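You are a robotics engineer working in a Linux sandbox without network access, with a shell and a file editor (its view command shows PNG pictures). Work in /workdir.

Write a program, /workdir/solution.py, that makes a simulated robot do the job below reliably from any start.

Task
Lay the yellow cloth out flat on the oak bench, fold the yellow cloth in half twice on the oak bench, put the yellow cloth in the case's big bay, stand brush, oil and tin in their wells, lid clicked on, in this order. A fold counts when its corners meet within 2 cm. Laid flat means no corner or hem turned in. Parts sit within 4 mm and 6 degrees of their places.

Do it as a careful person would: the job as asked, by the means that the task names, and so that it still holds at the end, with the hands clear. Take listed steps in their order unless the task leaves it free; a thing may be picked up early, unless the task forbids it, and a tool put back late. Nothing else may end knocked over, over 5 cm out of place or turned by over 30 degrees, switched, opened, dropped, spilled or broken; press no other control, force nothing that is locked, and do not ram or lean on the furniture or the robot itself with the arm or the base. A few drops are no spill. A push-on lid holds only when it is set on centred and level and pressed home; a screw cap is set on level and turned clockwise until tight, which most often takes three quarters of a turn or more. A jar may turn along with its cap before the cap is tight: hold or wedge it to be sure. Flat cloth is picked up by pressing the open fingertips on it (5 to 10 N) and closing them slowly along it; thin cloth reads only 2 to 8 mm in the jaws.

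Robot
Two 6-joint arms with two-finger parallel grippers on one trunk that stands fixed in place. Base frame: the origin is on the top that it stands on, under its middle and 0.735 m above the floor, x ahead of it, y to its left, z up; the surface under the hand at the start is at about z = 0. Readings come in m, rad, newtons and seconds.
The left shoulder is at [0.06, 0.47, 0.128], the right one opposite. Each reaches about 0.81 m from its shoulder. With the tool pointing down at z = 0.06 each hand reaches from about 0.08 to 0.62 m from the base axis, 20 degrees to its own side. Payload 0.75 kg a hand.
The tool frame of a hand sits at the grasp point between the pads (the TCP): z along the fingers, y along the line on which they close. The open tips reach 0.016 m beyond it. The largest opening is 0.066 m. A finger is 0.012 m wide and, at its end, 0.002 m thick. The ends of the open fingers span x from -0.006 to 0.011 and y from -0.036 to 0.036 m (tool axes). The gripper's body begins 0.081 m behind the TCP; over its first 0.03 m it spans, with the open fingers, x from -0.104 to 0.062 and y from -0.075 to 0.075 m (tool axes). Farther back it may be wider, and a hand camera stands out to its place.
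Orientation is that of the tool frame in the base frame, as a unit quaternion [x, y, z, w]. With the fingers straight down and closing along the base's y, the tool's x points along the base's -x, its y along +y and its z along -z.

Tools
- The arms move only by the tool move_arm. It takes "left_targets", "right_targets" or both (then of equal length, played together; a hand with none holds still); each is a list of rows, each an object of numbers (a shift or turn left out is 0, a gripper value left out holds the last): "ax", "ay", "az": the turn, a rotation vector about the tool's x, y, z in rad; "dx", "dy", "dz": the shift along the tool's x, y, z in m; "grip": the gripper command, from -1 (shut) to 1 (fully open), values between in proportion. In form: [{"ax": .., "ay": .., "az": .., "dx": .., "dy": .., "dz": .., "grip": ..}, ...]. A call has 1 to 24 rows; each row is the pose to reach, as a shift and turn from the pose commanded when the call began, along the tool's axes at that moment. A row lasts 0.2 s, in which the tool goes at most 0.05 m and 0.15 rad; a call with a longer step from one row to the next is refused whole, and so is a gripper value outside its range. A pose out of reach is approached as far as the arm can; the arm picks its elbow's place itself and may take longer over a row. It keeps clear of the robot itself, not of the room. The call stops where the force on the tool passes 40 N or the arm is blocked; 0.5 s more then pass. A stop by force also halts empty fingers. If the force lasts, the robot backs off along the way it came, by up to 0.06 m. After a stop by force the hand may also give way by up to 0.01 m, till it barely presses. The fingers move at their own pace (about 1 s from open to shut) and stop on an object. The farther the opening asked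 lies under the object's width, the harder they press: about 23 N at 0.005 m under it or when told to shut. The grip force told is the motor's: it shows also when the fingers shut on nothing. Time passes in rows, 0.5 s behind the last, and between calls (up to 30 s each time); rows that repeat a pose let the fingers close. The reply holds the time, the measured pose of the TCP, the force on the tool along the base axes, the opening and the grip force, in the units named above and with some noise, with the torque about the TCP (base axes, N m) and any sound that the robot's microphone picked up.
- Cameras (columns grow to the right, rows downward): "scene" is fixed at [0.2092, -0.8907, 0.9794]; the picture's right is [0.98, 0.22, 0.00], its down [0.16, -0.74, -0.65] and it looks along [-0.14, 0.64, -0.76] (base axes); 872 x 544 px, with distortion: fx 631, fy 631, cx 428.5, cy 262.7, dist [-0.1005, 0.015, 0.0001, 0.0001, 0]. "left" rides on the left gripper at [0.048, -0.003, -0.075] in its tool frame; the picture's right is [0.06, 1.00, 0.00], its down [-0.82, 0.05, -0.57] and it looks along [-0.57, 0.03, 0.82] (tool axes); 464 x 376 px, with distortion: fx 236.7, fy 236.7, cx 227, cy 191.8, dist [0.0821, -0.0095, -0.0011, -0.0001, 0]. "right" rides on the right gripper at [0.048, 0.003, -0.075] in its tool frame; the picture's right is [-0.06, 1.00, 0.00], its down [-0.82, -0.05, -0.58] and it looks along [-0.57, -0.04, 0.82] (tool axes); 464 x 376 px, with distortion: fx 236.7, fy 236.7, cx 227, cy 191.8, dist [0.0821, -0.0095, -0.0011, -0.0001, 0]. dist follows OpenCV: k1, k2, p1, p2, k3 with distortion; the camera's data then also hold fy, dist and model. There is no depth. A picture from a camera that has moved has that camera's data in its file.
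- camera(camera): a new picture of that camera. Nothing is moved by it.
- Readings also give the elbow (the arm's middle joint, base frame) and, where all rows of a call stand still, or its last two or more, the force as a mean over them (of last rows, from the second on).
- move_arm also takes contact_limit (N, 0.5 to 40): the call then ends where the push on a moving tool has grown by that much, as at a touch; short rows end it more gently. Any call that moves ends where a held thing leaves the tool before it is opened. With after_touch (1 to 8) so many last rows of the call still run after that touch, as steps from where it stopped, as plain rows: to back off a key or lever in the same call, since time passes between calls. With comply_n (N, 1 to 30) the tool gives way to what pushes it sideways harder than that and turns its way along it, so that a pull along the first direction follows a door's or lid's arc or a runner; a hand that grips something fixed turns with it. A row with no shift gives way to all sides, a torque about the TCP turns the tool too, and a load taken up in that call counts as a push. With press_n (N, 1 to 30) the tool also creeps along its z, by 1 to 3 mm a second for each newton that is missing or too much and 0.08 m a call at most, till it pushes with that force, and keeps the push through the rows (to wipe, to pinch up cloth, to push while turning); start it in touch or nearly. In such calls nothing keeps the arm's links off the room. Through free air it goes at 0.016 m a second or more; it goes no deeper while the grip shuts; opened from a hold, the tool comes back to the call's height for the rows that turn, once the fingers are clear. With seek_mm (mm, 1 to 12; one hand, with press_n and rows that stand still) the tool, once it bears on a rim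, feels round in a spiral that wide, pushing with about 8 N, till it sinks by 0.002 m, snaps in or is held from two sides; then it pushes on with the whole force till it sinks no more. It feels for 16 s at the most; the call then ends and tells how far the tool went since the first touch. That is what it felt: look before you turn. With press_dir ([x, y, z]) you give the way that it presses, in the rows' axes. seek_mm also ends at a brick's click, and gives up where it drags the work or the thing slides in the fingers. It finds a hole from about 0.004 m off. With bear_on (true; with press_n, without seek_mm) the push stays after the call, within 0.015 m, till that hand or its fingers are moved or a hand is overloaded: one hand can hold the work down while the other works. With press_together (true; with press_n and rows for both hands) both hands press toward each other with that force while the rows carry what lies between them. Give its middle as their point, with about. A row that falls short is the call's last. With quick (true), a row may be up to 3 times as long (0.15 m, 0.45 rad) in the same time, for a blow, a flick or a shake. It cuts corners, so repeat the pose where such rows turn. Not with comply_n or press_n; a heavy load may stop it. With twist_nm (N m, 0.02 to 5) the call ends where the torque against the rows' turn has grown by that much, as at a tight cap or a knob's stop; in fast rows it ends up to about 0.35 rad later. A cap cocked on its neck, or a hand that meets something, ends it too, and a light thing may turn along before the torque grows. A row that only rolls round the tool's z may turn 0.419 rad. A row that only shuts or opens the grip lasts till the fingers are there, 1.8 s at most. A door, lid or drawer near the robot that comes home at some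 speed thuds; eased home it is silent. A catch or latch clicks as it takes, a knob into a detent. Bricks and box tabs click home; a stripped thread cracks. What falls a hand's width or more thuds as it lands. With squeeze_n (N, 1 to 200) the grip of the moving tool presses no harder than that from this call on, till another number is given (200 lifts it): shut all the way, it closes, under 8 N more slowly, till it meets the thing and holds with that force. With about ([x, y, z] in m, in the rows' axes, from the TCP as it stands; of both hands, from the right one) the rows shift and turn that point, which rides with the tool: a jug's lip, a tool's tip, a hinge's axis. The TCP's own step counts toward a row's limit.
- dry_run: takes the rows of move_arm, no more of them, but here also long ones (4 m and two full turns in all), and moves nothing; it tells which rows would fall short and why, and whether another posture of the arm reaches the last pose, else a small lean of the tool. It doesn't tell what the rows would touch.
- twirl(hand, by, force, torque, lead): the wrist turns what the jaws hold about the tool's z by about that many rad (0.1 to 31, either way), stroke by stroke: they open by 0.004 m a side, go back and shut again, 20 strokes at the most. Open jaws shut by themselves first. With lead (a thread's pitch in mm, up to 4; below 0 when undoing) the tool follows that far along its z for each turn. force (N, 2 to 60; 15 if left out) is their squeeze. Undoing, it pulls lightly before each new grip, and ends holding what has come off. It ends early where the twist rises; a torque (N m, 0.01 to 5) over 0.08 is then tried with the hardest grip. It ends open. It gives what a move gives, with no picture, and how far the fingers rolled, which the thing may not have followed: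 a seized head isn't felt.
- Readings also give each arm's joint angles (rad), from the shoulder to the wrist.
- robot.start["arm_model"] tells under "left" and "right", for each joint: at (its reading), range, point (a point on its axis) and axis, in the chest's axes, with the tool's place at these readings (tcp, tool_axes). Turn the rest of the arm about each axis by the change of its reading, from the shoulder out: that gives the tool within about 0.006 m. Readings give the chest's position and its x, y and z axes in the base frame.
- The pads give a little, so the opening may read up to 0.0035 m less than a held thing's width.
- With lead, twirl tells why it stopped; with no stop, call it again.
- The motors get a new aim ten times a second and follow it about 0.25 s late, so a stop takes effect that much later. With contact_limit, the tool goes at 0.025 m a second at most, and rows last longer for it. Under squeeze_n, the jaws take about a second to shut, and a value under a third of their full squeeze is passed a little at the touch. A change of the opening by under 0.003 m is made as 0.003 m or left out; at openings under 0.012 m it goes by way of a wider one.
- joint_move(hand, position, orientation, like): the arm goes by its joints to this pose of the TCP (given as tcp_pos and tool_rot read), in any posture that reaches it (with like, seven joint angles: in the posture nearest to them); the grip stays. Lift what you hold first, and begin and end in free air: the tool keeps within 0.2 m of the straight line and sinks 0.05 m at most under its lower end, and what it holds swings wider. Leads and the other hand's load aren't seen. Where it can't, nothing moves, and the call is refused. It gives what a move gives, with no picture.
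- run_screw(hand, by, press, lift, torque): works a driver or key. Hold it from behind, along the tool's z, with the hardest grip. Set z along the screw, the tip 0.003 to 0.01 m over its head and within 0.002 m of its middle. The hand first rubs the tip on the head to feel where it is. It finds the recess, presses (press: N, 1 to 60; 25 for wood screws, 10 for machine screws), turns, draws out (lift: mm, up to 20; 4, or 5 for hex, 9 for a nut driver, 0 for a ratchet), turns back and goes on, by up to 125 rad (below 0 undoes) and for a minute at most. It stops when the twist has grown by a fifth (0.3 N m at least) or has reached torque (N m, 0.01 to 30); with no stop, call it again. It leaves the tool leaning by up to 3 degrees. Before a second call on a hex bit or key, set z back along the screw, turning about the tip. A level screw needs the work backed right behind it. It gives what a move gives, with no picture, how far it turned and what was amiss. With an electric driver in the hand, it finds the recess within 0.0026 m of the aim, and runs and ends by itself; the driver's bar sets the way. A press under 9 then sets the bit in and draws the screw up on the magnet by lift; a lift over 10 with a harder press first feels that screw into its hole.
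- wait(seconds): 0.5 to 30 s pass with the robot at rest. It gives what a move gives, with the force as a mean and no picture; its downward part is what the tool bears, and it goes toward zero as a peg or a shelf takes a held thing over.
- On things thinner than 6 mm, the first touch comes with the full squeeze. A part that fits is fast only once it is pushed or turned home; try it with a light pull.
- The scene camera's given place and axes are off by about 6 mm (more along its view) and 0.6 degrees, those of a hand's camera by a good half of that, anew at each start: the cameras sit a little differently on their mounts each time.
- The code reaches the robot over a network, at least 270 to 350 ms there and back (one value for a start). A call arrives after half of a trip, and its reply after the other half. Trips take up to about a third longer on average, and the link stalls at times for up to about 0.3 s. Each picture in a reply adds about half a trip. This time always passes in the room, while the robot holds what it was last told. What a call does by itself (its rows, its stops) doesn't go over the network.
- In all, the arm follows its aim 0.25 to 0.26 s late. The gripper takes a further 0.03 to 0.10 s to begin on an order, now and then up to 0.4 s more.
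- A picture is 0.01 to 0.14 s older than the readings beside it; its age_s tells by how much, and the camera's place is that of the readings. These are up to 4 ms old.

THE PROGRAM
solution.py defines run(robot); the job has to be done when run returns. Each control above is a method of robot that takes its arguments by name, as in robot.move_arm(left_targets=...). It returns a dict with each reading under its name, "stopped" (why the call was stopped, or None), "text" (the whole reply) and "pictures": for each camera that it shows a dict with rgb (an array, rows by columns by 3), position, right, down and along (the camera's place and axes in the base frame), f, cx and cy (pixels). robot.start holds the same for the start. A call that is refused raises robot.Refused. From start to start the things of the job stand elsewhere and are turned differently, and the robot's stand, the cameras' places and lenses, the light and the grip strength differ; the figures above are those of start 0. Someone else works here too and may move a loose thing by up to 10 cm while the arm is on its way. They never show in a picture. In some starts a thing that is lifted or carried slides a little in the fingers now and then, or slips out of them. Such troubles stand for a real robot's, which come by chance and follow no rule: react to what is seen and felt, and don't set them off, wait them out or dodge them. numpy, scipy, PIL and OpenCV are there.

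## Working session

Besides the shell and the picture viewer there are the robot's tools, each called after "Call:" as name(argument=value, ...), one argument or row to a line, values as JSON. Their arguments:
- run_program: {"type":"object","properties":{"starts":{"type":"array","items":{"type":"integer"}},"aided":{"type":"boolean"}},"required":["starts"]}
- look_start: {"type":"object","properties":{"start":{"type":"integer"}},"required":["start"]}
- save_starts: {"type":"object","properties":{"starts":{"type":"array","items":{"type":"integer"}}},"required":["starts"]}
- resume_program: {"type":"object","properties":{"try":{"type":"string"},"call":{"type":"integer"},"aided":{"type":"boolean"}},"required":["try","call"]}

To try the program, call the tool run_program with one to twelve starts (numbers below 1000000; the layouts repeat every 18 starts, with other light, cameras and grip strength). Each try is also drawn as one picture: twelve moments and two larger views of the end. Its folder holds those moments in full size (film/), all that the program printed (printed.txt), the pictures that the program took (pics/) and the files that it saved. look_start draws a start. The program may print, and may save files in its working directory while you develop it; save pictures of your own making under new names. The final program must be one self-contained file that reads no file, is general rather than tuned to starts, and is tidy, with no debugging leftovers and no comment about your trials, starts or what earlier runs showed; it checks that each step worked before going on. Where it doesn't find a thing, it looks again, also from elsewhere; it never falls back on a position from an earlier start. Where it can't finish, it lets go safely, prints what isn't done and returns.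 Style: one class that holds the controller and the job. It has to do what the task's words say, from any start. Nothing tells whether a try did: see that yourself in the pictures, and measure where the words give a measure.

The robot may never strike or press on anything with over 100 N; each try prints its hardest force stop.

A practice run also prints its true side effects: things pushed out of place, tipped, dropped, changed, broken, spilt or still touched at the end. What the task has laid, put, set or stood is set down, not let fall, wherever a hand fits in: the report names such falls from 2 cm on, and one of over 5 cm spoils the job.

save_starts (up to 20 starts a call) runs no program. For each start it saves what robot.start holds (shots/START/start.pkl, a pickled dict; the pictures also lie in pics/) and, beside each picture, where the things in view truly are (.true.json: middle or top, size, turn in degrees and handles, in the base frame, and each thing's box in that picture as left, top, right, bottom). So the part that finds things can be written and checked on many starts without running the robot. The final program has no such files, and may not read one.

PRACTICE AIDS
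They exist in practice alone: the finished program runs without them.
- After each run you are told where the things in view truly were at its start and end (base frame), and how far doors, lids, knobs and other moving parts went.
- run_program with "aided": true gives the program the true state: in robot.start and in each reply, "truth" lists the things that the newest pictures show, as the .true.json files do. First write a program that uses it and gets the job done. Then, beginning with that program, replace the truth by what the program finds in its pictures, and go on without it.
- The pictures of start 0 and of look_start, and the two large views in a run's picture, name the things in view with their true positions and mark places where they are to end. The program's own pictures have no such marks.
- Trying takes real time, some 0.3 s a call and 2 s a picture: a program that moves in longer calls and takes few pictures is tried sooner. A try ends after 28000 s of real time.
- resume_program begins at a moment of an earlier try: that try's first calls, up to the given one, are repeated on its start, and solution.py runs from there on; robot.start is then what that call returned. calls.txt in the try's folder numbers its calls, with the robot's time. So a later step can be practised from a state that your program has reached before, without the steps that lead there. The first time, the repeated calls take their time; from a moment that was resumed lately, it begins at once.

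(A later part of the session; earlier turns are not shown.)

```bash
cd /workdir/dev; sed -n 30,230p parts/10_motion.py
```

```text
        sense = np.sign(model["axis"][0][2])
        upper = points[3] - points[1]
        crank = np.arcsin(upper[:2] @ along(sense * model["at"][0]) / norm(upper)) - model["at"][1]
        zero = np.array([0, crank, -crank, 0, 0, 0])
        position, rotation = self.read_tool(hand)
        picture = self.robot.start["pictures"][hand]
        camera_axes = np.column_stack([picture["right"], picture["down"], picture["along"]])
        return SimpleNamespace(
            shoulder=points[1] + self.robot.start["chest position"],
            links=(norm(upper), norm(points[5] - points[3]), norm(model["tcp"] - points[5])),
            signs=np.array([sense, 1, 1, sense, 1, sense]),
            zero=zero,
            limits=np.array(model["range"])[[0, 1, 3, 4, 5, 6]] + zero[:, None],
            mount=(rotation.T @ (picture["position"] - position), turn(turn_of(rotation.T @ camera_axes))),
            command=(position, rotation),
            drift=np.zeros(6),
            goal=None,
        )

    def read_tool(self, hand):
        rotation = Rotation.from_quat(self.reading[f"{hand}_tool_rot"]).as_matrix()
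        return np.array(self.reading[f"{hand}_tcp_pos"]), rotation

    def forward(self, hand, angles):
        """TCP pose at these joint angles."""
        arm = self.arms[hand]
        waist = about_z(angles[0])
        upper, fore = waist @ about_y(angles[1]), waist @ about_y(angles[1] + angles[2])
        tool = fore @ about_z(angles[3]) @ about_y(angles[4]) @ about_z(angles[5])
        return arm.shoulder + np.column_stack([upper[:, 2], fore[:, 2], tool[:, 2]]) @ arm.links, tool

    def inverse(self, hand, position, rotation):
        """Joint angles for a TCP pose, elbow up and wrist unflipped."""
        arm = self.arms[hand]
        upper, fore, tool = arm.links
        wrist = position - tool * rotation[:, 2] - arm.shoulder
        waist = heading(wrist)
        elbow = np.arccos(np.clip((wrist @ wrist - upper**2 - fore**2) / (2 * upper * fore), -1, 1))
        lift = np.arctan2(norm(wrist[:2]), wrist[2]) - np.arctan2(fore * np.sin(elbow), upper + fore * np.cos(elbow))
        rest = (about_z(waist) @ about_y(lift + elbow)).T @ rotation
        return np.array([waist, lift, elbow, np.arctan2(rest[1, 2], rest[0, 2]),
                         np.arccos(np.clip(rest[2, 2], -1, 1)), np.arctan2(rest[2, 1], -rest[2, 0])])

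    def true_tool(self, hand, angles, errors):
        position, rotation = self.forward(hand, angles + errors[:6])
        return position + errors[6:9], rotation

    def pose(self, hand):
        """True pose of the fingertips."""
        position, rotation = self.true_tool(hand, self.inverse(hand, *self.read_tool(hand)), self.errors[hand])
        return position + rotation @ TIP, rotation

    def angles_for(self, hand, tip, rotation):
        """Joint readings at which the fingertips truly have this pose."""
        errors = self.errors[hand]
        return self.inverse(hand, tip - rotation @ TIP - errors[6:9], rotation) - errors[:6]

    def slack(self, hand, tip, rotation):
        """How far (rad) this pose keeps the joints from their ends, the arm from a stretch, the elbow from the room."""
        arm = self.arms[hand]
        angles = self.angles_for(hand, tip, rotation)
        elbow = arm.shoulder[1] + arm.links[0] * np.sin(angles[0]) * np.sin(angles[1])
        return min((angles - arm.limits[:, 0]).min(), (arm.limits[:, 1] - angles).min(),
                   angles[2] - 0.3, angles[4] - 0.2, 1.7 - abs(angles[3]), (ELBOW_LIMIT - elbow) / arm.links[0] + 0.05)

    def reachable(self, hand, tip, rotation, margin=0.1):
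        """This rotation, leant to or from the shoulder as far as the arm needs it to hold the fingertips there."""
        axis = np.cross(unit(at(np.asarray(tip)[:2] - SHOULDERS[hand], 0.0)), UP)
        best = (-np.inf, rotation)
        for lean, side in product(np.arange(0, 1.0, 0.05), (1, -1)):
            leant = turn(side * lean * axis) @ rotation
            best = max(best, (self.slack(hand, tip, leant), leant), key=lambda entry: entry[0])
            if best[0] > margin:
                break
        return best[1]

    def upright(self, hand, tip, yaw, lean=(0.0, 0.0)):
        """Fingers as nearly down as the arm can hold them there."""
        return self.reachable(hand, tip, hand_down(yaw, lean))

    def opening(self, hand):
        return self.reading[f"{hand}_opening"]

    # ------------------------------------------------------------------ motion

    def call(self, control, **arguments):
        reply = getattr(self.robot, control)(**arguments)
        if "left_tcp_pos" in reply:
            self.reading = reply
            self.heard += reply["text"].partition("heard:")[2]
        return reply

    def between(self, hand, start, end, count):
        """`count` poses on the straight way from one pose to another; big turns follow the joints."""
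        first, last = self.angles_for(hand, *start), self.angles_for(hand, *end)
        change = turn_of(start[1].T @ end[1])
        poses = []
        for share in np.arange(1, count + 1) / count:
            if abs(last[5] - first[5]) > 2.0 or norm(change) > 2.0:
                rotation = self.true_tool(hand, first + share * (last - first), self.errors[hand])[1]
            else:
                rotation = start[1] @ turn(share * change)
            poses.append((start[0] + share * (end[0] - start[0]), rotation))
        return poses

    def rows_needed(self, hand, start, end, step):
        rotations = [start[1]] + [rotation for _, rotation in self.between(hand, start, end, 6)]
        sweep = 6 * max(norm(turn_of(a.T @ b)) for a, b in zip(rotations, rotations[1:]))
        return max(1, int(np.ceil(max(norm(end[0] - start[0]) / step, sweep / 0.125))))

    def command_for(self, hand, angles, before):
        """Pose to command so that the soft joints, coming from `before`, end at `angles`."""
        arm = self.arms[hand]
        arm.drift = np.clip(arm.drift + (angles - before) / 0.004, -1, 1)
        out = np.sin(angles[1])
        sag = np.array([0, 0.013 + 0.014 * out, 0.007, 0, 0, 0])
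        friction = np.array([0.002, 0.011 + 0.007 * out, 0.005, 0.001, 0.002, 0.002])
        return self.forward(hand, angles - sag + friction * arm.drift)

    def move(self, ways, step=0.04, free=True, **options):
        """Take the hands together through waypoints: {hand: [(tip, rotation[, opening]), ...]}.

        `free` says that nothing holds the hands back (or along which axes): what they end off by is fed into the next move.
        Returns why the move stopped early, or None.
        """
        poses = {hand: [self.pose(hand)] for hand in ways}
        openings = {hand: [] for hand in ways}
        for points in zip(*ways.values()):
            ends = {hand: (np.asarray(point[0], float), point[1]) for hand, point in zip(ways, points)}
            count = max(self.rows_needed(hand, poses[hand][-1], ends[hand], step) for hand in ways)
            for hand, point in zip(ways, points):
                poses[hand] += self.between(hand, poses[hand][-1], ends[hand], count)
                openings[hand] += [point[2] if len(point) > 2 else None] * count
        commands = {}
        for hand in ways:
            angles = [self.angles_for(hand, *pose) for pose in poses[hand]]
            commands[hand] = [(*self.command_for(hand, now, before), opening)
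                              for before, now, opening in zip(angles, angles[1:], openings[hand])]
            self.arms[hand].goal = poses[hand][-1]
        stopped = self.send(commands, **options)
        if not stopped:
            for hand in ways:
                arm = self.arms[hand]
                off = (self.pose(hand)[0] - arm.goal[0]) * free
                if norm(off) < 0.03:
                    arm.command = (arm.command[0] + 0.7 * off, arm.command[1])
        return stopped

    def send(self, commands, **options):
        """Play commanded TCP poses {hand: [(position, rotation, opening), ...]} as rows of move_arm."""
        rows = {hand: [] for hand in commands}
        last = {hand: self.arms[hand].command for hand in commands}
        for targets in zip(*commands.values()):
            changes = {hand: (target[0] - last[hand][0], turn_of(last[hand][1].T @ target[1]))
                       for hand, target in zip(commands, targets)}
            count = max(int(max(norm(shift) / 0.048, norm(spin) / 0.145)) + 1 for shift, spin in changes.values())
            for hand, target in zip(commands, targets):
                shift, spin = changes[hand]
                rows[hand] += [(last[hand][0] + shift * k / count, last[hand][1] @ turn(spin * k / count), target[2])
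                               for k in range(1, count + 1)]
                last[hand] = target[:2]
        total = len(next(iter(rows.values())))
        size = int(np.ceil(total / np.ceil(total / 22)))
        for first in range(0, total, size):
            part = {hand: rows[hand][first:first + size] for hand in rows}
            reply = self.call("move_arm", **options,
                              **{f"{hand}_targets": [self.row(hand, *row) for row in part[hand]] for hand in part})
            for hand in part:
                self.track_command(hand, part[hand], reply)
            if reply["stopped"] or "hand out of reach" in reply["text"]:
                return reply["stopped"] or "out of reach"
        return None

    def row(self, hand, position, rotation, opening):
        origin, axes = self.arms[hand].command
        values = np.r_[axes.T @ (position - origin), turn_of(axes.T @ rotation)]
        row = dict(zip(("dx", "dy", "dz", "ax", "ay", "az"), values.tolist()))
        if opening is not None:
            row["grip"] = float(np.clip(2 * opening / OPEN - 1, -1, 1))
        return row

    def track_command(self, hand, rows, reply):
        """Keep track of the commanded pose, which the readings do not tell."""
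        arm = self.arms[hand]
        if f"{hand} hand out of reach" in reply["text"]:
            arm.command = self.read_tool(hand)
        elif reply["stopped"]:
            position, rotation = self.read_tool(hand)
            corners = [arm.command] + [row[:2] for row in rows]
            passed = [(a[0] + share * (b[0] - a[0]), a[1] @ turn(share * turn_of(a[1].T @ b[1])))
                      for a, b in zip(corners, corners[1:]) for share in np.linspace(0, 1, 9)]
            nearest = min(passed, key=lambda pose: norm(pose[0] - position) + 0.1 * norm(turn_of(pose[1].T @ rotation)))
            arm.command = nearest if norm(nearest[0] - position) < 0.02 else (position, rotation)
        else:
            arm.command = rows[-1][:2]

    def go(self, hand, *points, **options):
        """One hand through waypoints."""
        return self.move({hand: list(points)}, **options)

    def route(self, hand, start, end, height):
```

```bash
cd /workdir/dev; cat parts/30_cloth_see.py parts/40_cloth_do.py
```

```text
    # ------------------------------------------------------------------ seeing the cloth

    def map_cloth(self, views, z=0.003):
        """The cloth's outline from above, as these views show it, or None."""
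        points = grid(*MAP_RANGE, 0.001, z)
        total, weights, close = (np.zeros(points.shape[:2], np.float32) for _ in range(3))
        for view in views:
            pixels = project(view, points)
            rays = view.pos - points
            steep = rays[..., 2] / norm(rays)
            seen = in_picture(view, pixels) & (sample(view.robot, pixels) < 0.5) & (rays @ view.rot[:, 2] < 0)
            weight = seen * steep**8 / rays[..., 2] ** 3
            total += weight * sample(view.yellowness - view.redness, pixels)
            weights += weight
            if view.camera in HANDS:
                close = np.maximum(close, seen * steep)
        yellow = total / (weights + 1e-9)
        count, labels = cv2.connectedComponents(cv2.morphologyEx((yellow > 0.34).astype(np.uint8), cv2.MORPH_OPEN, disc(1)))
        strong = np.bincount(labels[yellow > 0.55], minlength=count)
        strong[0] = 0
        if strong.max() < 3000:
            return None
        parts = np.isin(labels, np.flatnonzero((strong > 150) & (strong > 0.4 * np.bincount(labels.ravel()))))
        joined = cv2.morphologyEx((parts | (labels == strong.argmax())).astype(np.uint8), cv2.MORPH_CLOSE, disc(3))
        border = max(cv2.findContours(joined, cv2.RETR_EXTERNAL, cv2.CHAIN_APPROX_NONE)[0], key=cv2.contourArea)
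        mask = cv2.fillPoly(np.zeros_like(joined), [border], 1)
        outline = resample(gaussian_filter1d(map_points(border[:, 0, ::-1]), 1.2, axis=0, mode="wrap"))
        area = cross(outline, np.roll(outline, -1, 0)).sum() / 2
        rim = cv2.morphologyEx(mask, cv2.MORPH_GRADIENT, disc(8))
        return SimpleNamespace(outline=outline if area > 0 else outline[::-1], area=abs(area), mask=mask, views=views,
                               middle=map_points(np.argwhere(mask).mean(0)), unseen=rim & (close < 0.8))

    def look_down(self, hand, spot, height):
        """A view of a spot from above it; the other hand makes room."""
        tip = at(spot, height)
        toward = heading(spot - SHOULDERS[hand])
        choices = [(tip - at(back * along(toward), 0.0), toward + shift) for back in np.arange(0.0, 0.25, 0.03)
                   for shift in (0.0, 0.8, -0.8)]
        poses = [(point, hand_viewing(point, at(spot, 0.0), yaw)) for point, yaw in choices]
        pose = next((pose for pose in poses if self.slack(hand, *pose) > 0.05 and room_gap(*pose) > 0.01), None)
        if pose is None:
            return None
        self.make_room(other(hand), pose)
        self.travel(hand, *pose, OPEN)
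        return self.look(hand)

    def make_room(self, hand, pose):
        """Park this hand if it is near a pose that the other one is to take."""
        if hands_gap(self.pose(hand), pose) < 0.12 or norm(self.pose(hand)[0][:2] - pose[0][:2]) < 0.3:
            self.park(hand)

    def survey_cloth(self, spot=None, z=0.003):
        """Map the cloth, looking down on it until all of its outline is seen."""
        views = [self.look("scene")]
        cloth = self.map_cloth(views, z)
        spots = [cloth.middle] if spot is None and cloth else [] if spot is None else [spot]
        spots += [CLOTH_SPOT + [0.0, y] for y in (0.0, 0.2, -0.2)]
        for _ in range(6):
            hand = "left" if spots[0][1] > -0.03 else "right"
            view = self.look_down(hand, spots.pop(0), 0.27)
            views += [view] if view else []
            cloth = self.map_cloth(views, z)
            if cloth:
                count, _, stats, middles = cv2.connectedComponentsWithStats(cloth.unseen)
                if count == 1 or stats[1:, 4].max() < 150:
                    break
                spots = [map_points(middles[1 + stats[1:, 4].argmax(), ::-1])]
            elif not spots:
                break
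        if cloth is None:
            raise Unfinished("the cloth was not found")
        return cloth

    def cloth_tips(self, cloth):
        """Tips of the outline: place, way inward, and how much each looks like a true corner."""
        outline = cloth.outline
        fine, middle, coarse = (tip_angles(outline, reach) for reach in (7, 15, 30))
        blend = fine + middle + 0.5 * coarse
        tips = []
        for k in np.flatnonzero((blend == minimum_filter1d(blend, 41, mode="wrap")) & (middle < 2.6)):
            ahead, behind = (unit(outline[(k + step) % len(outline)] - outline[k]) for step in (28, -28))
            inward = heading(ahead) + coarse[k] / 2
            score = -2.0 * max(0, fine[k] - 1.8) - 1.5 * max(0, middle[k] - 1.75) - max(0, abs(coarse[k] - 1.55) - 0.25)
            tips.append(cloth_tip(outline[k], wrap(inward), pointed=middle[k] < 2.1, score=score))
        return tips

    def fit_box(self, cloth):
        """The outline as a four-sided figure: its corners, and how far the outline strays from it."""
        outline = cloth.outline
        corners = cv2.boxPoints(cv2.minAreaRect((outline * 1000).astype(np.float32))).astype(float) / 1000
        if cross(corners[1] - corners[0], corners[2] - corners[1]) < 0:
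            corners = corners[::-1]
        marks = [int(norm(outline - corner).argmin()) for corner in corners]
        lines, bulge = [], 0.0
        for start, end in zip(marks, np.roll(marks, -1)):
            side = np.roll(outline, -start, 0)[:(end - start) % len(outline)]
            if len(side) < 40:
                return None
            line = cv2.fitLine(side[12:-12].astype(np.float32), cv2.DIST_L1, 0, 1e-4, 1e-4).ravel().astype(float)
            lines.append((line[2:], line[:2]))
            bulge = max(bulge, np.abs(cross(line[:2], side[12:-12] - line[2:])).max())
        corners = np.array([p + d * cross(q - p, e) / (cross(d, e) + 1e-9)
                            for (p, d), (q, e) in zip(lines, lines[-1:] + lines[:-1])])
        return SimpleNamespace(corners=corners, tips=outline[marks], bulge=bulge,
                               sides=norm(np.roll(corners, -1, 0) - corners),
                               blunt=np.array([norm(outline - corner).min() for corner in corners]),
                               points=minimum_filter1d(tip_angles(outline, 10), 13, mode="wrap")[marks])

    # ------------------------------------------------------------------ handling the cloth

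    def press_way(self, hand):
        """The way to press, in the rows' axes, so that the soft arm pushes straight down."""
        arm = self.arms[hand]
        outward = unit(self.pose(hand)[0][:2] - SHOULDERS[hand])
        return (arm.command[1].T @ unit(at(-0.3 * outward, -1.0))).tolist()

    def holds_cloth(self, *hands):
        return all(0.0005 < self.opening(hand) < 0.02 for hand in hands)

    def plan_bite(self, hand, tip, sense, avoid=None, floor=0.0):
        """A pinch at a tip of the cloth's outline: one finger beside the cloth, the other on it; or None.

        The hand tilts about its closing line where it must.
        """
        waist = heading(tip.point - SHOULDERS[hand])
        yaw = waist + wrap(tip.inward + sense * np.pi / 2 - waist)
        for tilt in (0.0, 0.15, -0.15, 0.3, -0.3, 0.45, -0.45):
            bite = SimpleNamespace(**vars(tip), yaw=yaw, tilt=tilt)
            self.aim_bite(bite, bite.point, bite.layers)
            poses = [(at(xy, floor + z), bite.rotation) for xy, z in ((bite.spot, 0.0), (bite.spot, 0.05), (bite.grip, 0.0))]
            if self.things_gap(*poses[0], bite.opening) > 0.005 and all(
                    self.slack(hand, *pose) > 0.05 and room_gap(*pose) > 0.012
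                    and (avoid is None or hands_gap(pose, avoid) > 0.015) for pose in poses):
                return bite
        return None

    @staticmethod
    def aim_bite(bite, point, layers):
        """Set where the jaws come down and end, and how they roll as they close, so that the outer finger scrapes the bench."""
        bite.point = point
        bite.spot, bite.grip = (point + (share * bite.opening - bite.outside) * along(bite.inward) for share in (0.5, 1.0))
        bite.openings = np.linspace(bite.opening, 0, int(bite.opening / 0.006) + 1)
        rolls = (layers - 0.7) * PRESSED_LAYER / np.clip(bite.openings, 0.015, bite.opening - bite.outside - 0.006)
        bite.rotations = [hand_down(bite.yaw, bite.tilt * along(bite.yaw) + roll * (bite.outside > 0) * along(bite.inward))
                          for roll in rolls]
        bite.rotation = bite.rotations[0]

    def plan_bites(self, tips, senses):
        """Pinches for both hands (left, right), with a pose in which the left one waits for the right; or None."""
        left, free = self.plan_bite("left", tips[0], senses[0]), self.plan_bite("right", tips[1], senses[1])
        if not left or not free:
            return None
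        tip, toward = at(left.grip, 0.016), heading(tips[1].point - tips[0].point)
        best = None
        for lean, aside in [(0.0, 0.0), *product((0.35, 0.55, 0.75), (0.0, 0.6, -0.6, 1.1, -1.1))]:
            waiting = self.upright("left", tip, left.yaw, lean * along(toward + aside))
            clear = self.slack("left", tip, waiting) > 0.05 and min(room_gap(tip, waiting), self.things_gap(tip, waiting, 0.0)) > 0.01
            right = clear and self.plan_bite("right", tips[1], senses[1], (tip, waiting))
            cost = right and abs(left.tilt) + abs(right.tilt) + 0.2 * lean
            if right and (best is None or cost < best.cost):
                best = SimpleNamespace(left=left, right=right, waiting=waiting, cost=cost)
                if abs(right.tilt) <= abs(free.tilt):
                    break
        return best

    def sight_tip(self, hand, bite):
        """Where the hovering hand sees the tip that it is to pinch, or None."""
        view = self.look(hand)
        band = 0.018 if bite.pointed else 0.003
        points = at(bite.point, 0.0) + grid((-0.03, 0.04), (-band, band + 0.0005), 0.001, LAYER) @ about_z(bite.inward).T
        yellow = sample(view.yellowness - view.redness, project(view, points)) > 0.34
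        inside = np.flatnonzero(np.convolve(yellow.any(1), np.ones(8), "valid") == 8)
        if not len(inside):
            return None
        first = inside[0]
        if first == 0:
            return None if yellow[0].mean() > 0.5 else bite.point
        return points[first, int(round(np.nonzero(yellow[first:first + 3])[1].mean())), :2]

    def nip(self, hand, bite, floor=0.0):
        """Press the open fingertips down, close them toward the inner one and lift a little; says whether they hold cloth."""
        spot, rotation, opening = bite.spot, bite.rotation, bite.opening
        heights = (floor + 0.035, floor + 0.007 + PRESSED_LAYER * bite.layers)
        if self.go(hand, *[(at(spot, z), rotation, opening) for z in heights], step=0.008):
            return False
        position, axes = self.arms[hand].command
        rows = [(position + at((opening - now) / 2 * along(bite.inward), 0.0) - (turned - rotation) @ TIP,
                 turned @ rotation.T @ axes, now) for turned, now in zip(bite.rotations, bite.openings)]
        if self.send({hand: rows[:1] * 4 + rows + rows[-1:] * 5}, press_n=8, press_dir=self.press_way(hand)):
            self.set_jaws([hand], [0.0] * 3)
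        self.st(hand, 'closed')
        self.floor[hand] = self.pose(hand)[0][2] - floor - PRESSED_LAYER * bite.layers - 0.005 * abs(bite.tilt)
        self.go(hand, *[(at(bite.grip, floor + 0.02), rotation)] * 2)
        self.note("pinch", hand, bite.point, "yaw", round(bite.yaw, 2), "tilt", bite.tilt, self.holds_cloth(hand), self.opening(hand))
        if self.holds_cloth(hand):
            return True
        self.set_jaws([hand], [0.02] * 2)
        return False

    def pinch(self, hand, bite):
        """Look at a tip of the cloth from close above and take it, in up to three ways."""
        for again, extra in enumerate((0.0, -1.0, 1.5)):
            if self.travel(hand, at(bite.spot, 0.0) - 0.06 * bite.rotation[:, 2], bite.rotation, OPEN,
                           height=0.04 if again else 0.09):
                return False
            point = self.sight_tip(hand, bite)
            self.note("sighted", hand, None if point is None else ((point - bite.point) * 1000).round())
            if point is None:
                return False
            bite.opening += 0.004 * bool(again)
            self.aim_bite(bite, point, bite.layers + extra)
            if self.nip(hand, bite):
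                return True
        return False

    def take(self, bites):
        """Pinch with the left hand and then with the right; if either fails, both let go."""
        self.make_room("right", (at(bites.left.spot, 0.05), bites.left.rotation))
        for hand, bite in zip(HANDS, (bites.left, bites.right)):
            if not self.pinch(hand, bite):
                self.missed.append(bite.point)
                self.let_go(hand)
                if hand == "right":
                    self.set_down("left")
                return False
            if hand == "left":
                self.go("left", (at(bite.grip, 0.016), bites.waiting))
        return True

    def left_behind(self, hand, bite):
        """Whether the raised hand sees a layer that still lies where it pinched."""
        view = self.look(hand)
        pixels = project(view, at(bite.point, 0.0) + grid((0.002, 0.02), (-0.012, 0.012), 0.002, LAYER) @ about_z(bite.inward).T)
        seen = in_picture(view, pixels) & (sample(view.robot, pixels) < 0.5)
        yellow = sample(view.yellowness - view.redness, pixels) > 0.34
        self.note("left behind", hand, seen.mean().round(2), (yellow & seen).sum() / max(1, seen.sum()))
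        return (yellow & seen).sum() > 0.3 * max(seen.sum(), 20)

    def hang(self, bites, middle, span, yaws):
        """Lift the pinched cloth until it hangs from both hands, side by side over `middle`."""
        left, right = bites.left.grip, bites.right.grip
        start, angle, apart = (left + right) / 2, heading(left - right), norm(left - right)
        first = {"left": bites.left.yaw, "right": bites.right.yaw}
        self.move_pair(*[self.pair(start + share * (middle - start), apart + share * (span - apart), z,
                                   {hand: first[hand] + share * (yaws[hand] - first[hand]) for hand in HANDS},
                                   angle + share * wrap(np.pi / 2 - angle))
                         for share, z in ((0.0, 0.05), (0.1, 0.13), (0.35, 0.22), (0.7, 0.3), (1.0, 0.34))], step=0.03)

    def set_down(self, *hands):
        """Lower these hands to the bench and let the cloth go."""
        self.move({hand: [(at(self.pose(hand)[0], 0.012), self.pose(hand)[1])] for hand in hands}, step=0.02)
        self.let_go(*hands)

    def let_go(self, *hands, rise=0.08):
        """Open the jaws a little where they are and draw the hands back."""
        self.set_jaws(hands, [min(OPEN, max(self.opening(hand) for hand in hands) + 0.014)] * 2)
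        poses = {hand: self.pose(hand) for hand in hands}
        self.move({hand: [(tip - 0.025 * rotation[:, 2] + z * UP, rotation) for z in (0.005, rise)]
                   for hand, (tip, rotation) in poses.items()}, step=0.015)

    def let_go_flat(self, layers, forward, spots):
        """Let go of an edge that lies toward `forward`, and press out the arches which the pinches leave in it.

        `spots` are where the shut fingertips press, forward and outward of where they held it.
        """
        grips = {hand: self.pose(hand) for hand in HANDS}
        across = unit(grips["left"][0] - grips["right"][0])[:2]

        def visit(stops, **options):
            self.move({hand: [(at(tip[:2] + ahead * forward + side * out * across, self.floor[hand] + z), rotation, opening)
                              for ahead, out, z, opening in stops]
                       for (hand, (tip, rotation)), side in zip(grips.items(), (1, -1))}, **options)

        stack = LAYER * layers
        visit([(0.0, 0.0, stack + 0.005, 0.016)] * 2 + [(0.012, 0.0, stack + 0.012, 0.016), (0.024, 0.0, stack + 0.03, 0.016),
                                                      (0.02, 0.0, 0.055, 0.016)], step=0.008)
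        self.C("released")
        visit([(*spots[0], 0.055, 0.0)] * 2)
        for spot in spots:
            visit([(*spot, z, 0.0) for z in (stack + 0.018, stack + 0.006, stack / 2 - 0.004, stack / 2 - 0.004, stack + 0.018)],
                  step=0.008, free=False)
            self.C("ironed")
        visit([(*spots[-1], 0.09, 0.02)])

    def pair(self, middle, span, z, yaws, angle=np.pi / 2, lean=(0.0, 0.0)):
        """Poses of both hands, `span` apart with the left one toward `angle`, leaning apart as far as needed."""
        best = (-np.inf, None)
        for apart, both in product(np.arange(0.0, 0.75, 0.07), (0.0, 0.1, 0.2)):
            poses = {}
            for hand, side in zip(HANDS, (1, -1)):
                tip = at(middle + side * span / 2 * along(angle), z)
                poses[hand] = (tip, self.upright(hand, tip, yaws[hand], lean - (both + side * apart) * along(angle)))
            gap = min(hands_gap(*poses.values()) - 0.025, *(room_gap(*pose) - 0.015 for pose in poses.values()))
            best = max(best, (gap - 0.01 * apart, poses), key=lambda entry: entry[0])
            if gap > 0:
                return poses
        return best[1]

    def move_pair(self, *pairs, **options):
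        return self.move({hand: [pair[hand] for pair in pairs] for hand in HANDS}, **options)

    # ------------------------------------------------------------------ laying the cloth flat

    def fetch(self, cloth):
        """Pinch the cloth wherever one hand gets at it, and lay it down in the middle of the bench."""
        cells = np.argwhere(cv2.erode(cloth.mask, disc(25)) if cloth.area > 0.015 else cloth.mask)
        for point in map_points(self.chance.permutation(cells)[:60]):
            hand = "left" if point[1] > 0.0 else "right"
            local = (at(point, 0.0) - at(self.case, 0.0)) @ about_z(self.case[2])
            in_bay = (np.abs(local - BAY_MIDDLE)[:2] < BAY_HALF - 0.03).all()
            tip = cloth_tip(point, heading(cloth.middle - point), layers=2)
            tip.opening, tip.outside = 0.055, -0.001
            bites = [self.plan_bite(hand, tip, sense, floor=0.011 * in_bay) for sense in (1, -1)]
            bite = next((bite for bite in bites if bite), None)
            if bite and (in_bay or not self.ground(at(point, 0.0))):
                break
        else:
            raise Unfinished("the cloth lies where the hands cannot take it")
        self.park(other(hand))
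        self.travel(hand, at(bite.spot, 0.08), bite.rotation, OPEN)
        if self.nip(hand, bite, 0.007 * in_bay):
            away = unit(CLOTH_SPOT - bite.grip if norm(CLOTH_SPOT - bite.grip) > 0.1 else [-1.0, 0.0])
            tips = [at(bite.grip, 0.15), at((bite.grip + CLOTH_SPOT) / 2 - 0.05 * away, 0.3)] + [
                at(CLOTH_SPOT + ahead * away, z) for ahead, z in ((-0.07, 0.3), (0.0, 0.18), (0.06, 0.07), (0.09, 0.025))]
            self.go(hand, *[(tip, self.upright(hand, tip, bite.yaw)) for tip in tips], step=0.025)
        self.let_go(hand)

    def plan_spread(self, tips, middle):
        """How the hands take these two tips (left, right) and turn to lay the cloth by them, or None."""
        across = tips[0].point - tips[1].point
        side = np.sign(cross(middle - tips[1].point, across))
        swing = wrap(np.pi / 2 - heading(across))
        plans = []
        for senses in product((1, -1), repeat=2):
            bites = self.plan_bites(tips, senses)
            if bites:
                yaws = {hand: bite.yaw + swing + np.clip(wrap(heading([side, -sign]) - bite.inward - swing), -0.9, 0.9)
                        for hand, bite, sign in zip(HANDS, (bites.left, bites.right), (1, -1))}
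                roll = max(abs(yaws["left"] + 1), abs(yaws["right"] - 1))
                if roll < 2.45:
                    plans.append(SimpleNamespace(bites=bites, yaws=yaws, side=side, tips=tips,
                                                 cost=0.6 * bites.cost + 0.1 * roll + 0.5 * max(0, abs(swing) - 1.3)))
        return min(plans, key=lambda plan: plan.cost, default=None)

    def choose_spread(self, cloth):
        """The best two tips to spread the cloth by: like corners, an edge's length apart and on one side of it."""
        last = self.last_round
        gained = cloth.area > last.area + 0.012
        tips = self.cloth_tips(cloth)
        for tip in tips:
            if any(norm(tip.point - point) < 0.05 for point in last.points):
                tip.score += -1.5 if not gained else 0.1 if last.edge else -0.5
            tip.score += 0.2 * self.chance.random() - sum(norm(tip.point - point) < 0.03 for point in self.missed[-4:])
            if last.edge and cloth.area < 0.058:
                tip.opening, tip.outside = 0.05, -0.008
        rated = []
        for two in combinations(tips, 2):
            two = sorted(two, key=lambda tip: -tip.point[1])
            across = two[0].point - two[1].point
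            offsets = cross(unit(across), cloth.outline - two[1].point)
            beyond = min(offsets.max(), -offsets.min())
            if norm(across) > 0.12:
                rated.append((two[0].score + two[1].score - 10 * beyond
                              - 5 * max(0, 0.29 - norm(across)) - 30 * max(0, norm(across) - 0.33), two))
        plans = []
        for rating, two in sorted(rated, key=lambda entry: -entry[0]):
            if plans and rating < max(score for score, _ in plans):
                break
            for order in (two, two[::-1]):
                plan = self.plan_spread(order, cloth.middle) if order[0].point[1] > order[1].point[1] - 0.08 else None
                if plan:
                    plans.append((rating - plan.cost, plan))
        return max(plans, key=lambda entry: entry[0], default=(0, None))[1]

    def stretch(self, middle, span, z, yaws):
        """Draw the hands apart until the soft arms lag because the cloth is taut; returns the taut length."""
        least = 0.003
        while span < 0.335 and self.holds_cloth(*HANDS):
            span += 0.012
            self.move_pair(self.pair(middle, span, z, yaws), step=0.004, free=False)
            lag = span - norm(self.pose("left")[0] - self.pose("right")[0])
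            least = min(least, max(lag, 0.0))
            if lag - least > 0.006:
                return span - 1.8 * lag
        return span

    def spread(self, cloth, plan):
        """Take two tips, lift the cloth, stretch it and lay it down while drawing it along the bench."""
        if not self.take(plan.bites):
            return
        span = min(norm(plan.bites.left.grip - plan.bites.right.grip), 0.27)
        middle = CLOTH_SPOT + [0.06 * plan.side, 0.0]
        self.hang(plan.bites, middle, span, plan.yaws)
        span = self.stretch(middle, span, 0.34, plan.yaws)
        self.C(f"span {span:.3f} {self.opening('left')} {self.opening('right')}")
        y = CLOTH_SPOT[1] + max(0.0, span - 0.28) / 2
        stages = LAY_NEAR if plan.side > 0 else LAY_FAR
        holding = [hand for hand in HANDS if self.holds_cloth(hand)]
        if len(holding) == 1:
            hand, = holding
            self.park(other(hand))
            tips = [np.array([x, y, z]) for x, z in stages]
            self.go(hand, *[(tip, self.upright(hand, tip, plan.yaws[hand])) for tip in tips], step=0.025)
        elif holding:
            self.move_pair(*[self.pair(np.array([x, y]), span, z, plan.yaws, lean=np.array([2.5 * max(0, x - 0.48), 0.0]))
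                             for x, z in stages], step=0.02)
        edge = self.holds_cloth(*HANDS) and 0.245 < span < 0.305
        self.missed = []
        self.last_round = SimpleNamespace(points=[self.pose(hand)[0][:2] for hand in holding], edge=edge, area=cloth.area)
        if edge:
            self.let_go_flat(1, np.array([-plan.side, 0.0]), CORNER_SPOTS)
        else:
            self.let_go(*(holding or HANDS))
```

```bash
cd /workdir/dev; cat hooks.py exp4.py exp5.py exp6.py parts/90_work.py; cat l.sh sc.py
```

```text
import sys,time,pickle,copy,traceback,os; sys.path.insert(0,'/workdir/dev')
from job import *
import job as J
np.set_printoptions(precision=4, suppress=True, linewidth=170)
class Dev(Job):
    """logging wrapper: log.txt, log.pkl (views), checkpoints ck_<call>.pkl"""
    def __init__(s,robot,resume=None):
        if resume:
            s.__dict__.update(pickle.load(open(resume,'rb'))); s.robot=robot
            if 'left_tcp_pos' in robot.start: s.reading=robot.start
        else:
            s.n=0; s.truth=robot.start.get('truth'); s.start0=robot.start; Job.__init__(s,robot)
        s.views=[]; s.t0=time.time(); s.f=open('log.txt','w',buffering=1); s.tag=''
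    def say(s,*a): print(f"[{s.n} t={s.reading['clock']:.0f} rt={time.time()-s.t0:.0f}]",*a,file=s.f)
    def note(s,*a): s.say(*a)
    def call(s,control,**k):
        s.n+=1; r=Job.call(s,control,**k)
        if r.get('truth'): s.truth=r['truth']
        if control!='camera':
            ex=[l[:150] for l in r['text'].split('\n') if l and not l.startswith(('left_','right_','chest','clock','stops so far','left joints','right joints'))]
            if ex: s.say('   !',ex)
        return r
    def thing(s,name):
        for t in s.truth or []:
            if t['name'].endswith(name): return t
    def look(s,camera):
        v=Job.look(s,camera); cl=s.thing('cloth')
        e={k:x for k,x in v.__dict__.items() if k in('camera','dist','lens','given','angles','opening','pos','rot','tool')}
        e.update(png=cv2.imencode('.png',v.rgb)[1],tag=s.tag or sys._getframe(1).f_code.co_name,truth=s.truth,n=s.n); s.views.append(e)
        s.say(f'  pic {len(s.views)-1} {camera} {e["tag"]}',(cl['own_corners'],cl['lies_open']) if cl else ''); s.tag=''
        return v
    def pic(s,camera,tag=''): s.tag=tag or '-'; return s.look(camera)
    def st(s,h,tag=''):
        r=s.reading; p=s.pose(h)[0]; s.say(tag,h,p,'off',((p-s.arms[h].goal[0])*1e3).round(1),'F',r[h+'_force'],'open',r[h+'_opening'],r[h+'_grip_force'])
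    def cal(s):
        """cached calibration"""
        import hashlib
        key=hashlib.md5(np.round(s.start0['pictures']['scene']['position'],4).tobytes()+np.round(s.start0['left_tcp_pos'],2).tobytes()).hexdigest()[:8]
        f=f'/workdir/cache/{key}.pkl'
        if os.path.exists(f):
            s.__dict__.update(pickle.load(open(f,'rb')))
            for h in HANDS: s.sync(h)
            s.park(*HANDS)
        else:
            s.calibrate()
            s.say([(x.view.camera[0],len(x.points),round(float(np.sqrt(np.mean(s.misfit(x,s.case,None)**2))),1)) for x in s.sightings if x.thing=='case'])
            for x in s.sightings:
                for k in ('rgb','light','redness','yellowness','case_red','robot'): x.view.__dict__.pop(k,None)
            pickle.dump({k:getattr(s,k) for k in ('errors','case','wood','sightings')},open(f,'wb'))
            s.park(*HANDS)
        s.say('case',s.case); [s.say(k,(v*1e3).round(0)) for k,v in s.errors.items()]
    def state(s):
        d={k:v for k,v in s.__dict__.items() if k not in('robot','views','f','t0')}
        return d
    def ck(s,tag=''):
        pickle.dump(s.state(),open(f'ck_{s.n}.pkl','wb')); s.say('CHECKPOINT',tag,s.n)
    def finish(s):
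        d=s.state(); d['sightings']=[]
        pickle.dump(dict(views=s.views,state=d),open('log.pkl','wb')); s.say('END')
def launch(cls,robot,resume=None):
    s=cls(robot,resume)
    try: s.work()
    except Exception: traceback.print_exc(file=s.f); print(traceback.format_exc().strip().split("\n")[-1][:100])
    finally: s.finish()
class Off(Job):
    """offline replay of logged views"""
    def __init__(s,run):
        L=pickle.load(open(f'/workdir/runs/{run}/log.pkl','rb')); s.__dict__.update(L['state']); s.L=L['views']
    def note(s,*a): print(*a)
    def view(s,i,relocate=True):
        e=s.L[i]; v=SimpleNamespace(**e); v.rgb=cv2.imdecode(e['png'],1)
        if relocate: s.locate(v,s.errors[v.camera])
        s.colour(v); return v
    def thing(s,name,i=None):
        for e in (s.L if i is None else [s.L[i]]):
            for t in e['truth'] or []:
                if t['name'].endswith(name): return t
from exp import *
import re
def here(): return int(re.search(r'start(\d+)',os.getcwd()).group(1)) if 'start' in os.getcwd() else -1
FULL={'brush':'brush','oil':'bottle','tin':'wax tin','lid':'lid'}
mm=lambda a:np.round(np.asarray(a)*1e3).astype(int).tolist()
class M(Dev):
    C=Base.C; T=Base.T
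    def __init__(s,*a):
        Dev.__init__(s,*a); s.maps=[]; s.i0=0
    def gaps(s,tag):
        T=s.T(); s.C(tag); s.say('GAPS',tag,[(i,j,int(norm(T[i]-T[j])*1e3)) for i,j in combinations(range(4),2) if norm(T[i]-T[j])<0.12])
    def roll_log(s,hands,tag):
        for h in hands:
            t,r=s.pose(h); s.say('ROLL',tag,h,(t*1e3).round(1),'rise %.0f'%(r[2,1]*1e3),'Fz',s.reading[h+'_force'][2],'T %.2f'%(np.array(s.reading[h+'_wrist_torque'])@r[:,0]),s.opening(h))
        s.C(tag)
    def survey_cloth(s,*a,**k):
        s.i0=len(s.views); return Dev.survey_cloth(s,*a,**k)
    def state_log(s,cl,b,seen,made):
        s.gaps('survey'); s.say('STATE seen',seen,'made',made,'area',round(cl.area,4),'open',s.thing('cloth')['lies_open'],b and (mm(b.sides),mm(b.bulge),mm(b.blunt),b.points.round(1).tolist()))
        s.maps.append(dict(views=range(s.i0,len(s.views)),tips=None,truth=s.T(),tag=f'{seen}')); s.made=made; s.ck('survey')
    def tr(s,name):
        t=s.thing(FULL[name])
        if t: s.__dict__.setdefault('last',{})[name]=t
        return s.last[name]
    def tt(s,name,hand,goal=None):
        t=s.tr(name); f=at(t['centre'],t['foot_top_z'][0]); tip,R=s.pose(hand)
        s.say('   TRUE',name,(f*1e3).round(),'tilt',t['tilt'],'model-true',((tip+R@s.held-f)*1e3).round(1),'' if goal is None else ('true-goal',((f-goal)*1e3).round(1)))
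    def true_feet(s):
        for n in THINGS:
            try: t=s.tr(n); s.feet[n]=at(t['centre'],0)
            except Exception: s.say('no truth',n)
class N(M):
    def old(s,run,n):
        o=Off(run); m=[m for m in o.maps if o.L[m['views'][-1]]['n']==n][0]
        cl=s.map_cloth([o.view(i) for i in m['views']],0.003+LAYER*(s.made or 0)); return cl,s.fit_box(cl)
    def slow_pinch(s,hand,bite,force=8,stages=(0.0,.3,.55,.8,1.0)):
        s.travel(hand, at(bite.spot, 0.0) - 0.06 * bite.rotation[:, 2], bite.rotation, OPEN, height=0.09)
        s.aim_bite(bite, s.sight_tip(hand,bite), bite.layers)
        spot, rotation, opening = bite.spot, bite.rotation, bite.opening
        s.go(hand, *[(at(spot, z), rotation, opening) for z in (0.035, 0.006 + LAYER * bite.layers)], step=0.008)
        last=0
        for st in stages:
            position, axes = s.arms[hand].command
            shares=np.zeros(4) if st==0 else np.linspace(last,st,4)[1:]
            s.send({hand: [(position + (share-last) * at(bite.grip - spot, 0.0), axes, (1 - share) * opening) for share in shares]}, press_n=force, press_dir=s.press_way(hand),bear_on=True)
            last=st; s.st(hand,f'stage {st}'); s.C(); s.pic(hand,f'{st}')
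        for z in (0.025,0.06,0.12):
            s.go(hand,(at(bite.grip+0.3*(z-.025)*along(bite.inward),z),rotation),step=0.02); s.C(f'z{z}'); s.pic(hand,f'z{z}')
    def edge_trial(s,hand,point,inward,sense,opening=0.06,outside=0.008,roll=0.06,force=8,pics=True,lift=0.09):
        tip=cloth_tip(np.array(point),inward,2,False,opening); tip.outside=outside
        b=s.plan_bite(hand,tip,sense); s.make_room(other(hand),(at(b.spot,.05),b.rotation))
        s.travel(hand, at(b.spot, 0.06), b.rotation, OPEN, height=0.09)
        s.aim_bite(b, s.sight_tip(hand,b), 2)
        R=hand_down(b.yaw,b.tilt*along(b.yaw)+roll*along(inward)); s.C('before')
        s.go(hand, *[(at(b.spot, z), R, opening) for z in (0.035, 0.008)], step=0.008)
        position, axes = s.arms[hand].command
        shares = np.r_[np.zeros(4), np.linspace(0, 1, int(opening / 0.007) + 1), np.ones(3)]
        s.send({hand: [(position + share * at(b.grip - b.spot, 0.0), axes, (1 - share) * opening) for share in shares]}, press_n=force, press_dir=s.press_way(hand))
        s.st(hand,f'closed tilt {b.tilt} grip {mm(b.grip)}'); s.C('closed'); pics and s.pic(hand,'closed')
        g=s.pose(hand)[0][:2]
        s.go(hand,(at(g,0.025),R),(at(g+0.025*along(inward),lift),R),step=0.015); s.C('up'); s.pic(hand,'up')
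        s.go(hand,(at(g,0.025),R),(at(g,0.01),R),step=0.015)
        s.go(hand,(at(g-0.012*along(inward),0.01),R,0.024),(at(g-0.02*along(inward),0.02),R,0.024),(at(g-0.04*along(inward),0.035),R,0.024),(at(g-0.04*along(inward),0.06),R,OPEN),step=0.006); s.C('released')
        pics and s.pic(hand,'rel')
    def watch(s,target,tip=(.37,.0,.07),hand='left'):
        tip=np.array(tip); best=max(((min(s.slack(hand,tip,R),.3)-.1*abs(d),R) for d in (0,.3,-.3,.6,-.6) for R in [hand_viewing(tip,np.array(target),heading(np.array(target)-tip)+np.pi+d)]),key=lambda e:e[0])
        best2=max(((min(s.slack(hand,tip,R),.3)-.1*abs(d),R) for d in (0,.3,-.3,.6,-.6) for R in [hand_viewing(tip,np.array(target),heading(np.array(target)-tip)+d)]),key=lambda e:e[0])
        R=best2[1] if best2[0]>0.03 else best[1]
        s.travel(hand,tip,R,OPEN,height=.1)
    def roll_pinch(s,hand,b,h,cap=0.015,force=8,stages=((0,.0),(0,.3),(.3,.6),(.6,1.)),eye='left'):
        s.travel(hand, at(b.spot, 0.06), b.rotation, OPEN, height=0.09)
        s.aim_bite(b, s.sight_tip(hand,b), b.layers); w=b.opening
        def P(share):
            roll=h/np.clip((1-share)*w,cap,w-b.outside-.006)
            return at(b.spot+share*(b.grip-b.spot),0), hand_down(b.yaw,b.tilt*along(b.yaw)+roll*along(b.inward))
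        s.go(hand, *[(at(b.spot, z), P(0)[1], w) for z in (0.035, 0.011)], step=0.008)
        for a,e in stages:
            position, axes = s.arms[hand].command; t0,R0=P(a)
            shares=np.r_[np.zeros(4*(a==0)),np.linspace(a,e,int((e-a)*w/.006)+2)[1:],np.ones(4*(e==1))]
            rows=[(position+(t-R@TIP)-(t0-R0@TIP),R@R0.T@axes,(1-k)*w) for k in shares for t,R in [P(k)]]
            s.send({hand:rows},press_n=force,press_dir=s.press_way(hand),**({'bear_on':True} if e<1 else {}))
            s.st(hand,f'stage {e}'); eye and s.pic(eye,f'{e}'); s.pic(hand,f'{e}')
        s.go(hand,(at(b.grip,0.02),b.rotation),(at(b.grip+0.01*along(b.inward),0.055),b.rotation),step=0.012); s.st(hand,'up'); s.C('up'); eye and s.pic(eye,'up'); s.pic(hand,'up')
from exp4 import *
class P(M):
    def tt(s,plan,tag):
        name=plan.name
        try: t=s.tr(name)
        except Exception: return s.say('no truth',name)
        f=at(t['centre'],t['foot_top_z'][0]); line=f'{tag} {name} true {mm(f)} tilt {t["tilt"]} model {mm(s.held_foot(plan))} open {s.opening(plan.hand)} F {s.reading[plan.hand+"_force"]}'
        c=s.thing('care case')
        if c and f[1]<-.15:
            cs=np.r_[c['centre'][:2],np.radians(c['yaw']+90)]
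            if name=='lid' and s.thing('wax tin'): g=np.array(s.thing('wax tin')['centre'])
            else: g=s.from_case([*WELLS[name if name!='lid' else 'tin'][:2],0],cs)
            line+=f' OFF {mm((f-g)[:2])} case {mm(cs[:2])},{c["yaw"]}'
        s.say(line)
    def rel(s,plan,foot,seen):
        if foot is None or seen is None or not s.truth: return
        try:
            t=s.tr(plan.name); c=s.thing('care case'); cs=np.r_[c['centre'][:2],np.radians(c['yaw']+90)]
            g=np.array(s.tr('tin')['centre']) if plan.name=='lid' else s.from_case([*WELLS[plan.name][:2],0],cs)
            e=((foot-seen)-(np.array(t['centre'])-g))[:2]; f=-unit(plan.last[:2,0])
            s.say('REL',plan.name,'measured-true fwd %.1f left %.1f'%(e@f*1e3,cross(f,e)*1e3),'dz',mm(foot[2]-t['foot_top_z'][0]),'tilt',t['tilt'])
        except Exception as x: s.say('rel?',repr(x))
    def things(s):
        for n in THINGS:
            t=s.thing(FULL[n]); s.say('  final',n,t and (mm(t['centre']),t['tilt'],t['foot_top_z']),'model',mm(s.feet.get(n,np.zeros(3))))
from exp5 import *
class Q(N):
    def fix(s):
        for k,v in dict(floor=dict.fromkeys(HANDS,0.),chance=np.random.default_rng(0),heard='',missed=[],heap=None,retry=False).items(): s.__dict__.setdefault(k,v)
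    def result(s,spot,z,tag):
        cl=s.survey_cloth(np.array(spot),z); box=s.fit_box(cl); s.state_log(cl,box,s.count_folds(cl,box),tag); return cl,box

    # ------------------------------------------------------------------ the job

    def clear_hands(self):
        """Set down whatever the hands still hold, and take them out of the way."""
        for hand in HANDS:
            tip, rotation = self.pose(hand)
            if self.reading[f"{hand}_grip_force"] > 5 and self.opening(hand) > 0.0005:
                self.go(hand, (at(tip, min(tip[2], 0.07)), rotation), step=0.01, contact_limit=15)
                self.descend(hand, 0.07)
                self.let_go(hand)
        self.park(*HANDS)

    def work(self):
        to_do = ["cloth", "brush", "oil", "tin", "lid"]
        try:
            self.cal()
            self.find(*THINGS)
            self.clear_bench()
            self.ck('cleared')
            self.pack_cloth()
            to_do.remove("cloth")
            self.ck('cloth')
            for name in to_do[:]:
                self.pack(name)
                to_do.remove(name)
        except (Unfinished, self.robot.Refused) as trouble:
            print(f"Stopped: {trouble}. Not packed: {', '.join(to_do)}.")
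        self.clear_hands()


def run(robot):
    Job(robot).work()
#!/bin/bash
# l.sh RUN [pattern to drop]
grep -v "stops so far.[^,]*,[^,]*$\|  pic \|CHECKPOINT" /workdir/runs/$1/log.txt | grep -v "${2:-zzzz}" | sed -E 's/ t=[0-9]+ rt=[0-9]+//; s/, /,/g; s/ +/ /g' | cut -c1-170
from hooks import *
from mont import mont
# sc.py run:lo:hi[:tagprefix],... cols w [span] : crops round the cloth from any camera
ims=[]; span=float(sys.argv[4]) if len(sys.argv)>4 else .42
for a in sys.argv[1].split(','):
    run,lo,hi,*tag=a.split(':'); o=Off(run)
    for i,e in enumerate(o.L):
        if int(lo)<=e['n']<=int(hi) and (not tag or any(e['tag'].startswith(t) for t in tag[0].split('+'))):
            v=o.view(i); cl=o.thing('cloth',i); c=np.array(cl['centre']); c[2]=cl['top_z']/2; u=project(v,c)
            if not in_picture(v,u): continue
            n=int(min(376,span*v.lens[0,0]/norm(c-v.pos))); k=400/n
            im=cv2.resize(cv2.getRectSubPix(v.rgb[...,::-1].copy(),(n,n),tuple(map(float,u))),(400,400),interpolation=cv2.INTER_CUBIC); im=cv2.convertScaleAbs(im,alpha=1.15)
            for j,q in enumerate((project(v,cl['own_corners'])-u)*k+200):
                if np.abs(q).max()<2000: q=q.astype(int).tolist(); cv2.circle(im,q,2,(255,0,0),1); cv2.putText(im,str(j),(q[0]+4,q[1]-4),0,.45,(255,0,0),1)
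            ims.append((im,f"{run[9:]}@{e['n']} {v.camera[0]} {v.tag}"))
cv2.imwrite('/workdir/tmp/a.png',mont(ims,int(sys.argv[2]),int(sys.argv[3])))
```

```bash
cd /workdir/dev; ./l.sh 059_start13 "lay\|   !" | head -60; python3 sc.py 059_start13:0:999 4 400
```

```text
[87] CLOTH start [[193,-110,1],[503,-99,9],[493,204,5],[182,202,5]] 0.98 0.009
[87] PLAN {'left': (array([0.334 ,0.1832]),-1.5375244441802596),'right': (array([ 0.3427,-0.0767]),1.6040682094095338)} True
[93] ROLL level left [334.7 180.2 3.5] rise -6 Fz 13.2 T -0.32 0.0616
[93] ROLL level right [345.2 -75.3 5.1] rise 3 Fz 15.6 T 0.11 0.0617
[93] CLOTH level [[196,-112,1],[503,-99,9],[492,204,5],[183,201,5]] 0.98 0.009
[94] ROLL closed left [335. 179.3 3.3] rise -5 Fz 15.6 T -0.03 0.0022
[94] ROLL closed right [346.7 -75. 5.3] rise 2 Fz 15.2 T -0.03 0.0021
[94] CLOTH closed [[231,-115,1],[475,-98,9],[456,210,5],[213,199,5]] 0.8 0.027
[97] ROLL raised left [332.6 179.9 30. ] rise -19 Fz 2.3 T 0.08 0.0021
[97] ROLL raised right [344.6 -77.6 24.5] rise 20 Fz 2.2 T -0.06 0.0021
[97] CLOTH raised [[229,-113,1],[469,-97,9],[449,209,5],[214,200,5]] 0.77 0.053
[98] CLOTH up [[340,-108,40],[364,-83,33],[353,198,46],[291,198,50]] 0.13 0.189
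[98] GAPS up [(0,1,35),(2,3,62)]
[102] CLOTH hang [[483,-113,43],[521,-78,47],[508,185,43],[464,194,47]] 0.11 0.189
[102] GAPS hang [(0,1,51),(2,3,45)]
[108] ROLL down left [204.5 174.3 14.8] rise -3 Fz -1.0 T 0.16 0.0022
[108] ROLL down right [204.2 -84.6 14.5] rise 2 Fz -1.5 T -0.12 0.0021
[108] CLOTH down [[320,-116,1],[324,-112,11],[329,195,6],[321,200,1]] 0.44 0.037
[109] CLOTH folded [[322,-117,1],[327,-113,12],[328,192,6],[322,198,1]] 0.48 0.023
[109] GAPS folded [(0,1,12),(2,3,9)]
[115] CLOTH survey [[322,-117,1],[327,-113,12],[328,192,6],[322,198,1]] 0.48 0.023
[115] GAPS survey [(0,1,12),(2,3,9)]
[115] STATE seen 1 made 1 area 0.0467 open 0.48 ([313,142,317,157],10,[7,0,2,9],[2.0,2.0,1.9,2.3])
[115] PLAN {'left': (array([0.2783,0.0457]),0.037668149010206806)} True
[118] ROLL level left [279.6 42.2 3.6] rise 0 Fz 23.6 T 0.42 0.0617
[118] CLOTH level [[322,-117,1],[327,-114,12],[330,187,6],[324,194,1]] 0.48 0.023
[119] ROLL closed left [280.1 41.4 3.6] rise -2 Fz 23.0 T 0.14 0.0027
[119] CLOTH closed [[320,-99,1],[335,-75,11],[314,162,5],[306,167,1]] 0.38 0.056
[121] ROLL raised left [276.2 46.9 14.1] rise 42 Fz 2.5 T 0.03 0.0025
[121] CLOTH raised [[321,-97,1],[337,-65,11],[310,165,5],[301,170,1]] 0.38 0.061
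[122] CLOTH up [[301,37,16],[294,26,35],[322,53,43],[274,39,26]] 0.11 0.192
[122] GAPS up [(0,1,23),(0,2,37),(0,3,28),(1,2,39),(1,3,25),(2,3,52)]
[124] CLOTH hang [[314,219,27],[287,209,40],[330,247,50],[286,222,31]] 0.1 0.196
[124] GAPS hang [(0,1,31),(0,2,39),(0,3,28),(1,2,58),(1,3,15),(2,3,54)]
[130] ROLL down left [278.8 -52.2 14.8] rise -5 Fz -0.8 T 0.20 0.0025
[130] CLOTH down [[334,74,1],[303,63,1],[359,48,5],[304,77,2]] 0.22 0.067
[131] CLOTH folded [[333,75,1],[302,63,1],[359,49,5],[303,77,2]] 0.25 0.059
[131] GAPS folded [(0,1,33),(0,2,36),(0,3,30),(1,2,58),(1,3,14),(2,3,62)]
[134] CLOTH survey [[333,75,1],[302,63,1],[359,49,5],[303,77,2]] 0.25 0.059
[134] GAPS survey [(0,1,33),(0,2,36),(0,3,30),(1,2,58),(1,3,14),(2,3,62)]
[134] STATE seen None made 2 area 0.0231 open 0.25 ([124,168,170,159],20,[12,5,24,18],[2.1,1.9,1.9,2.8])
[134] END
```

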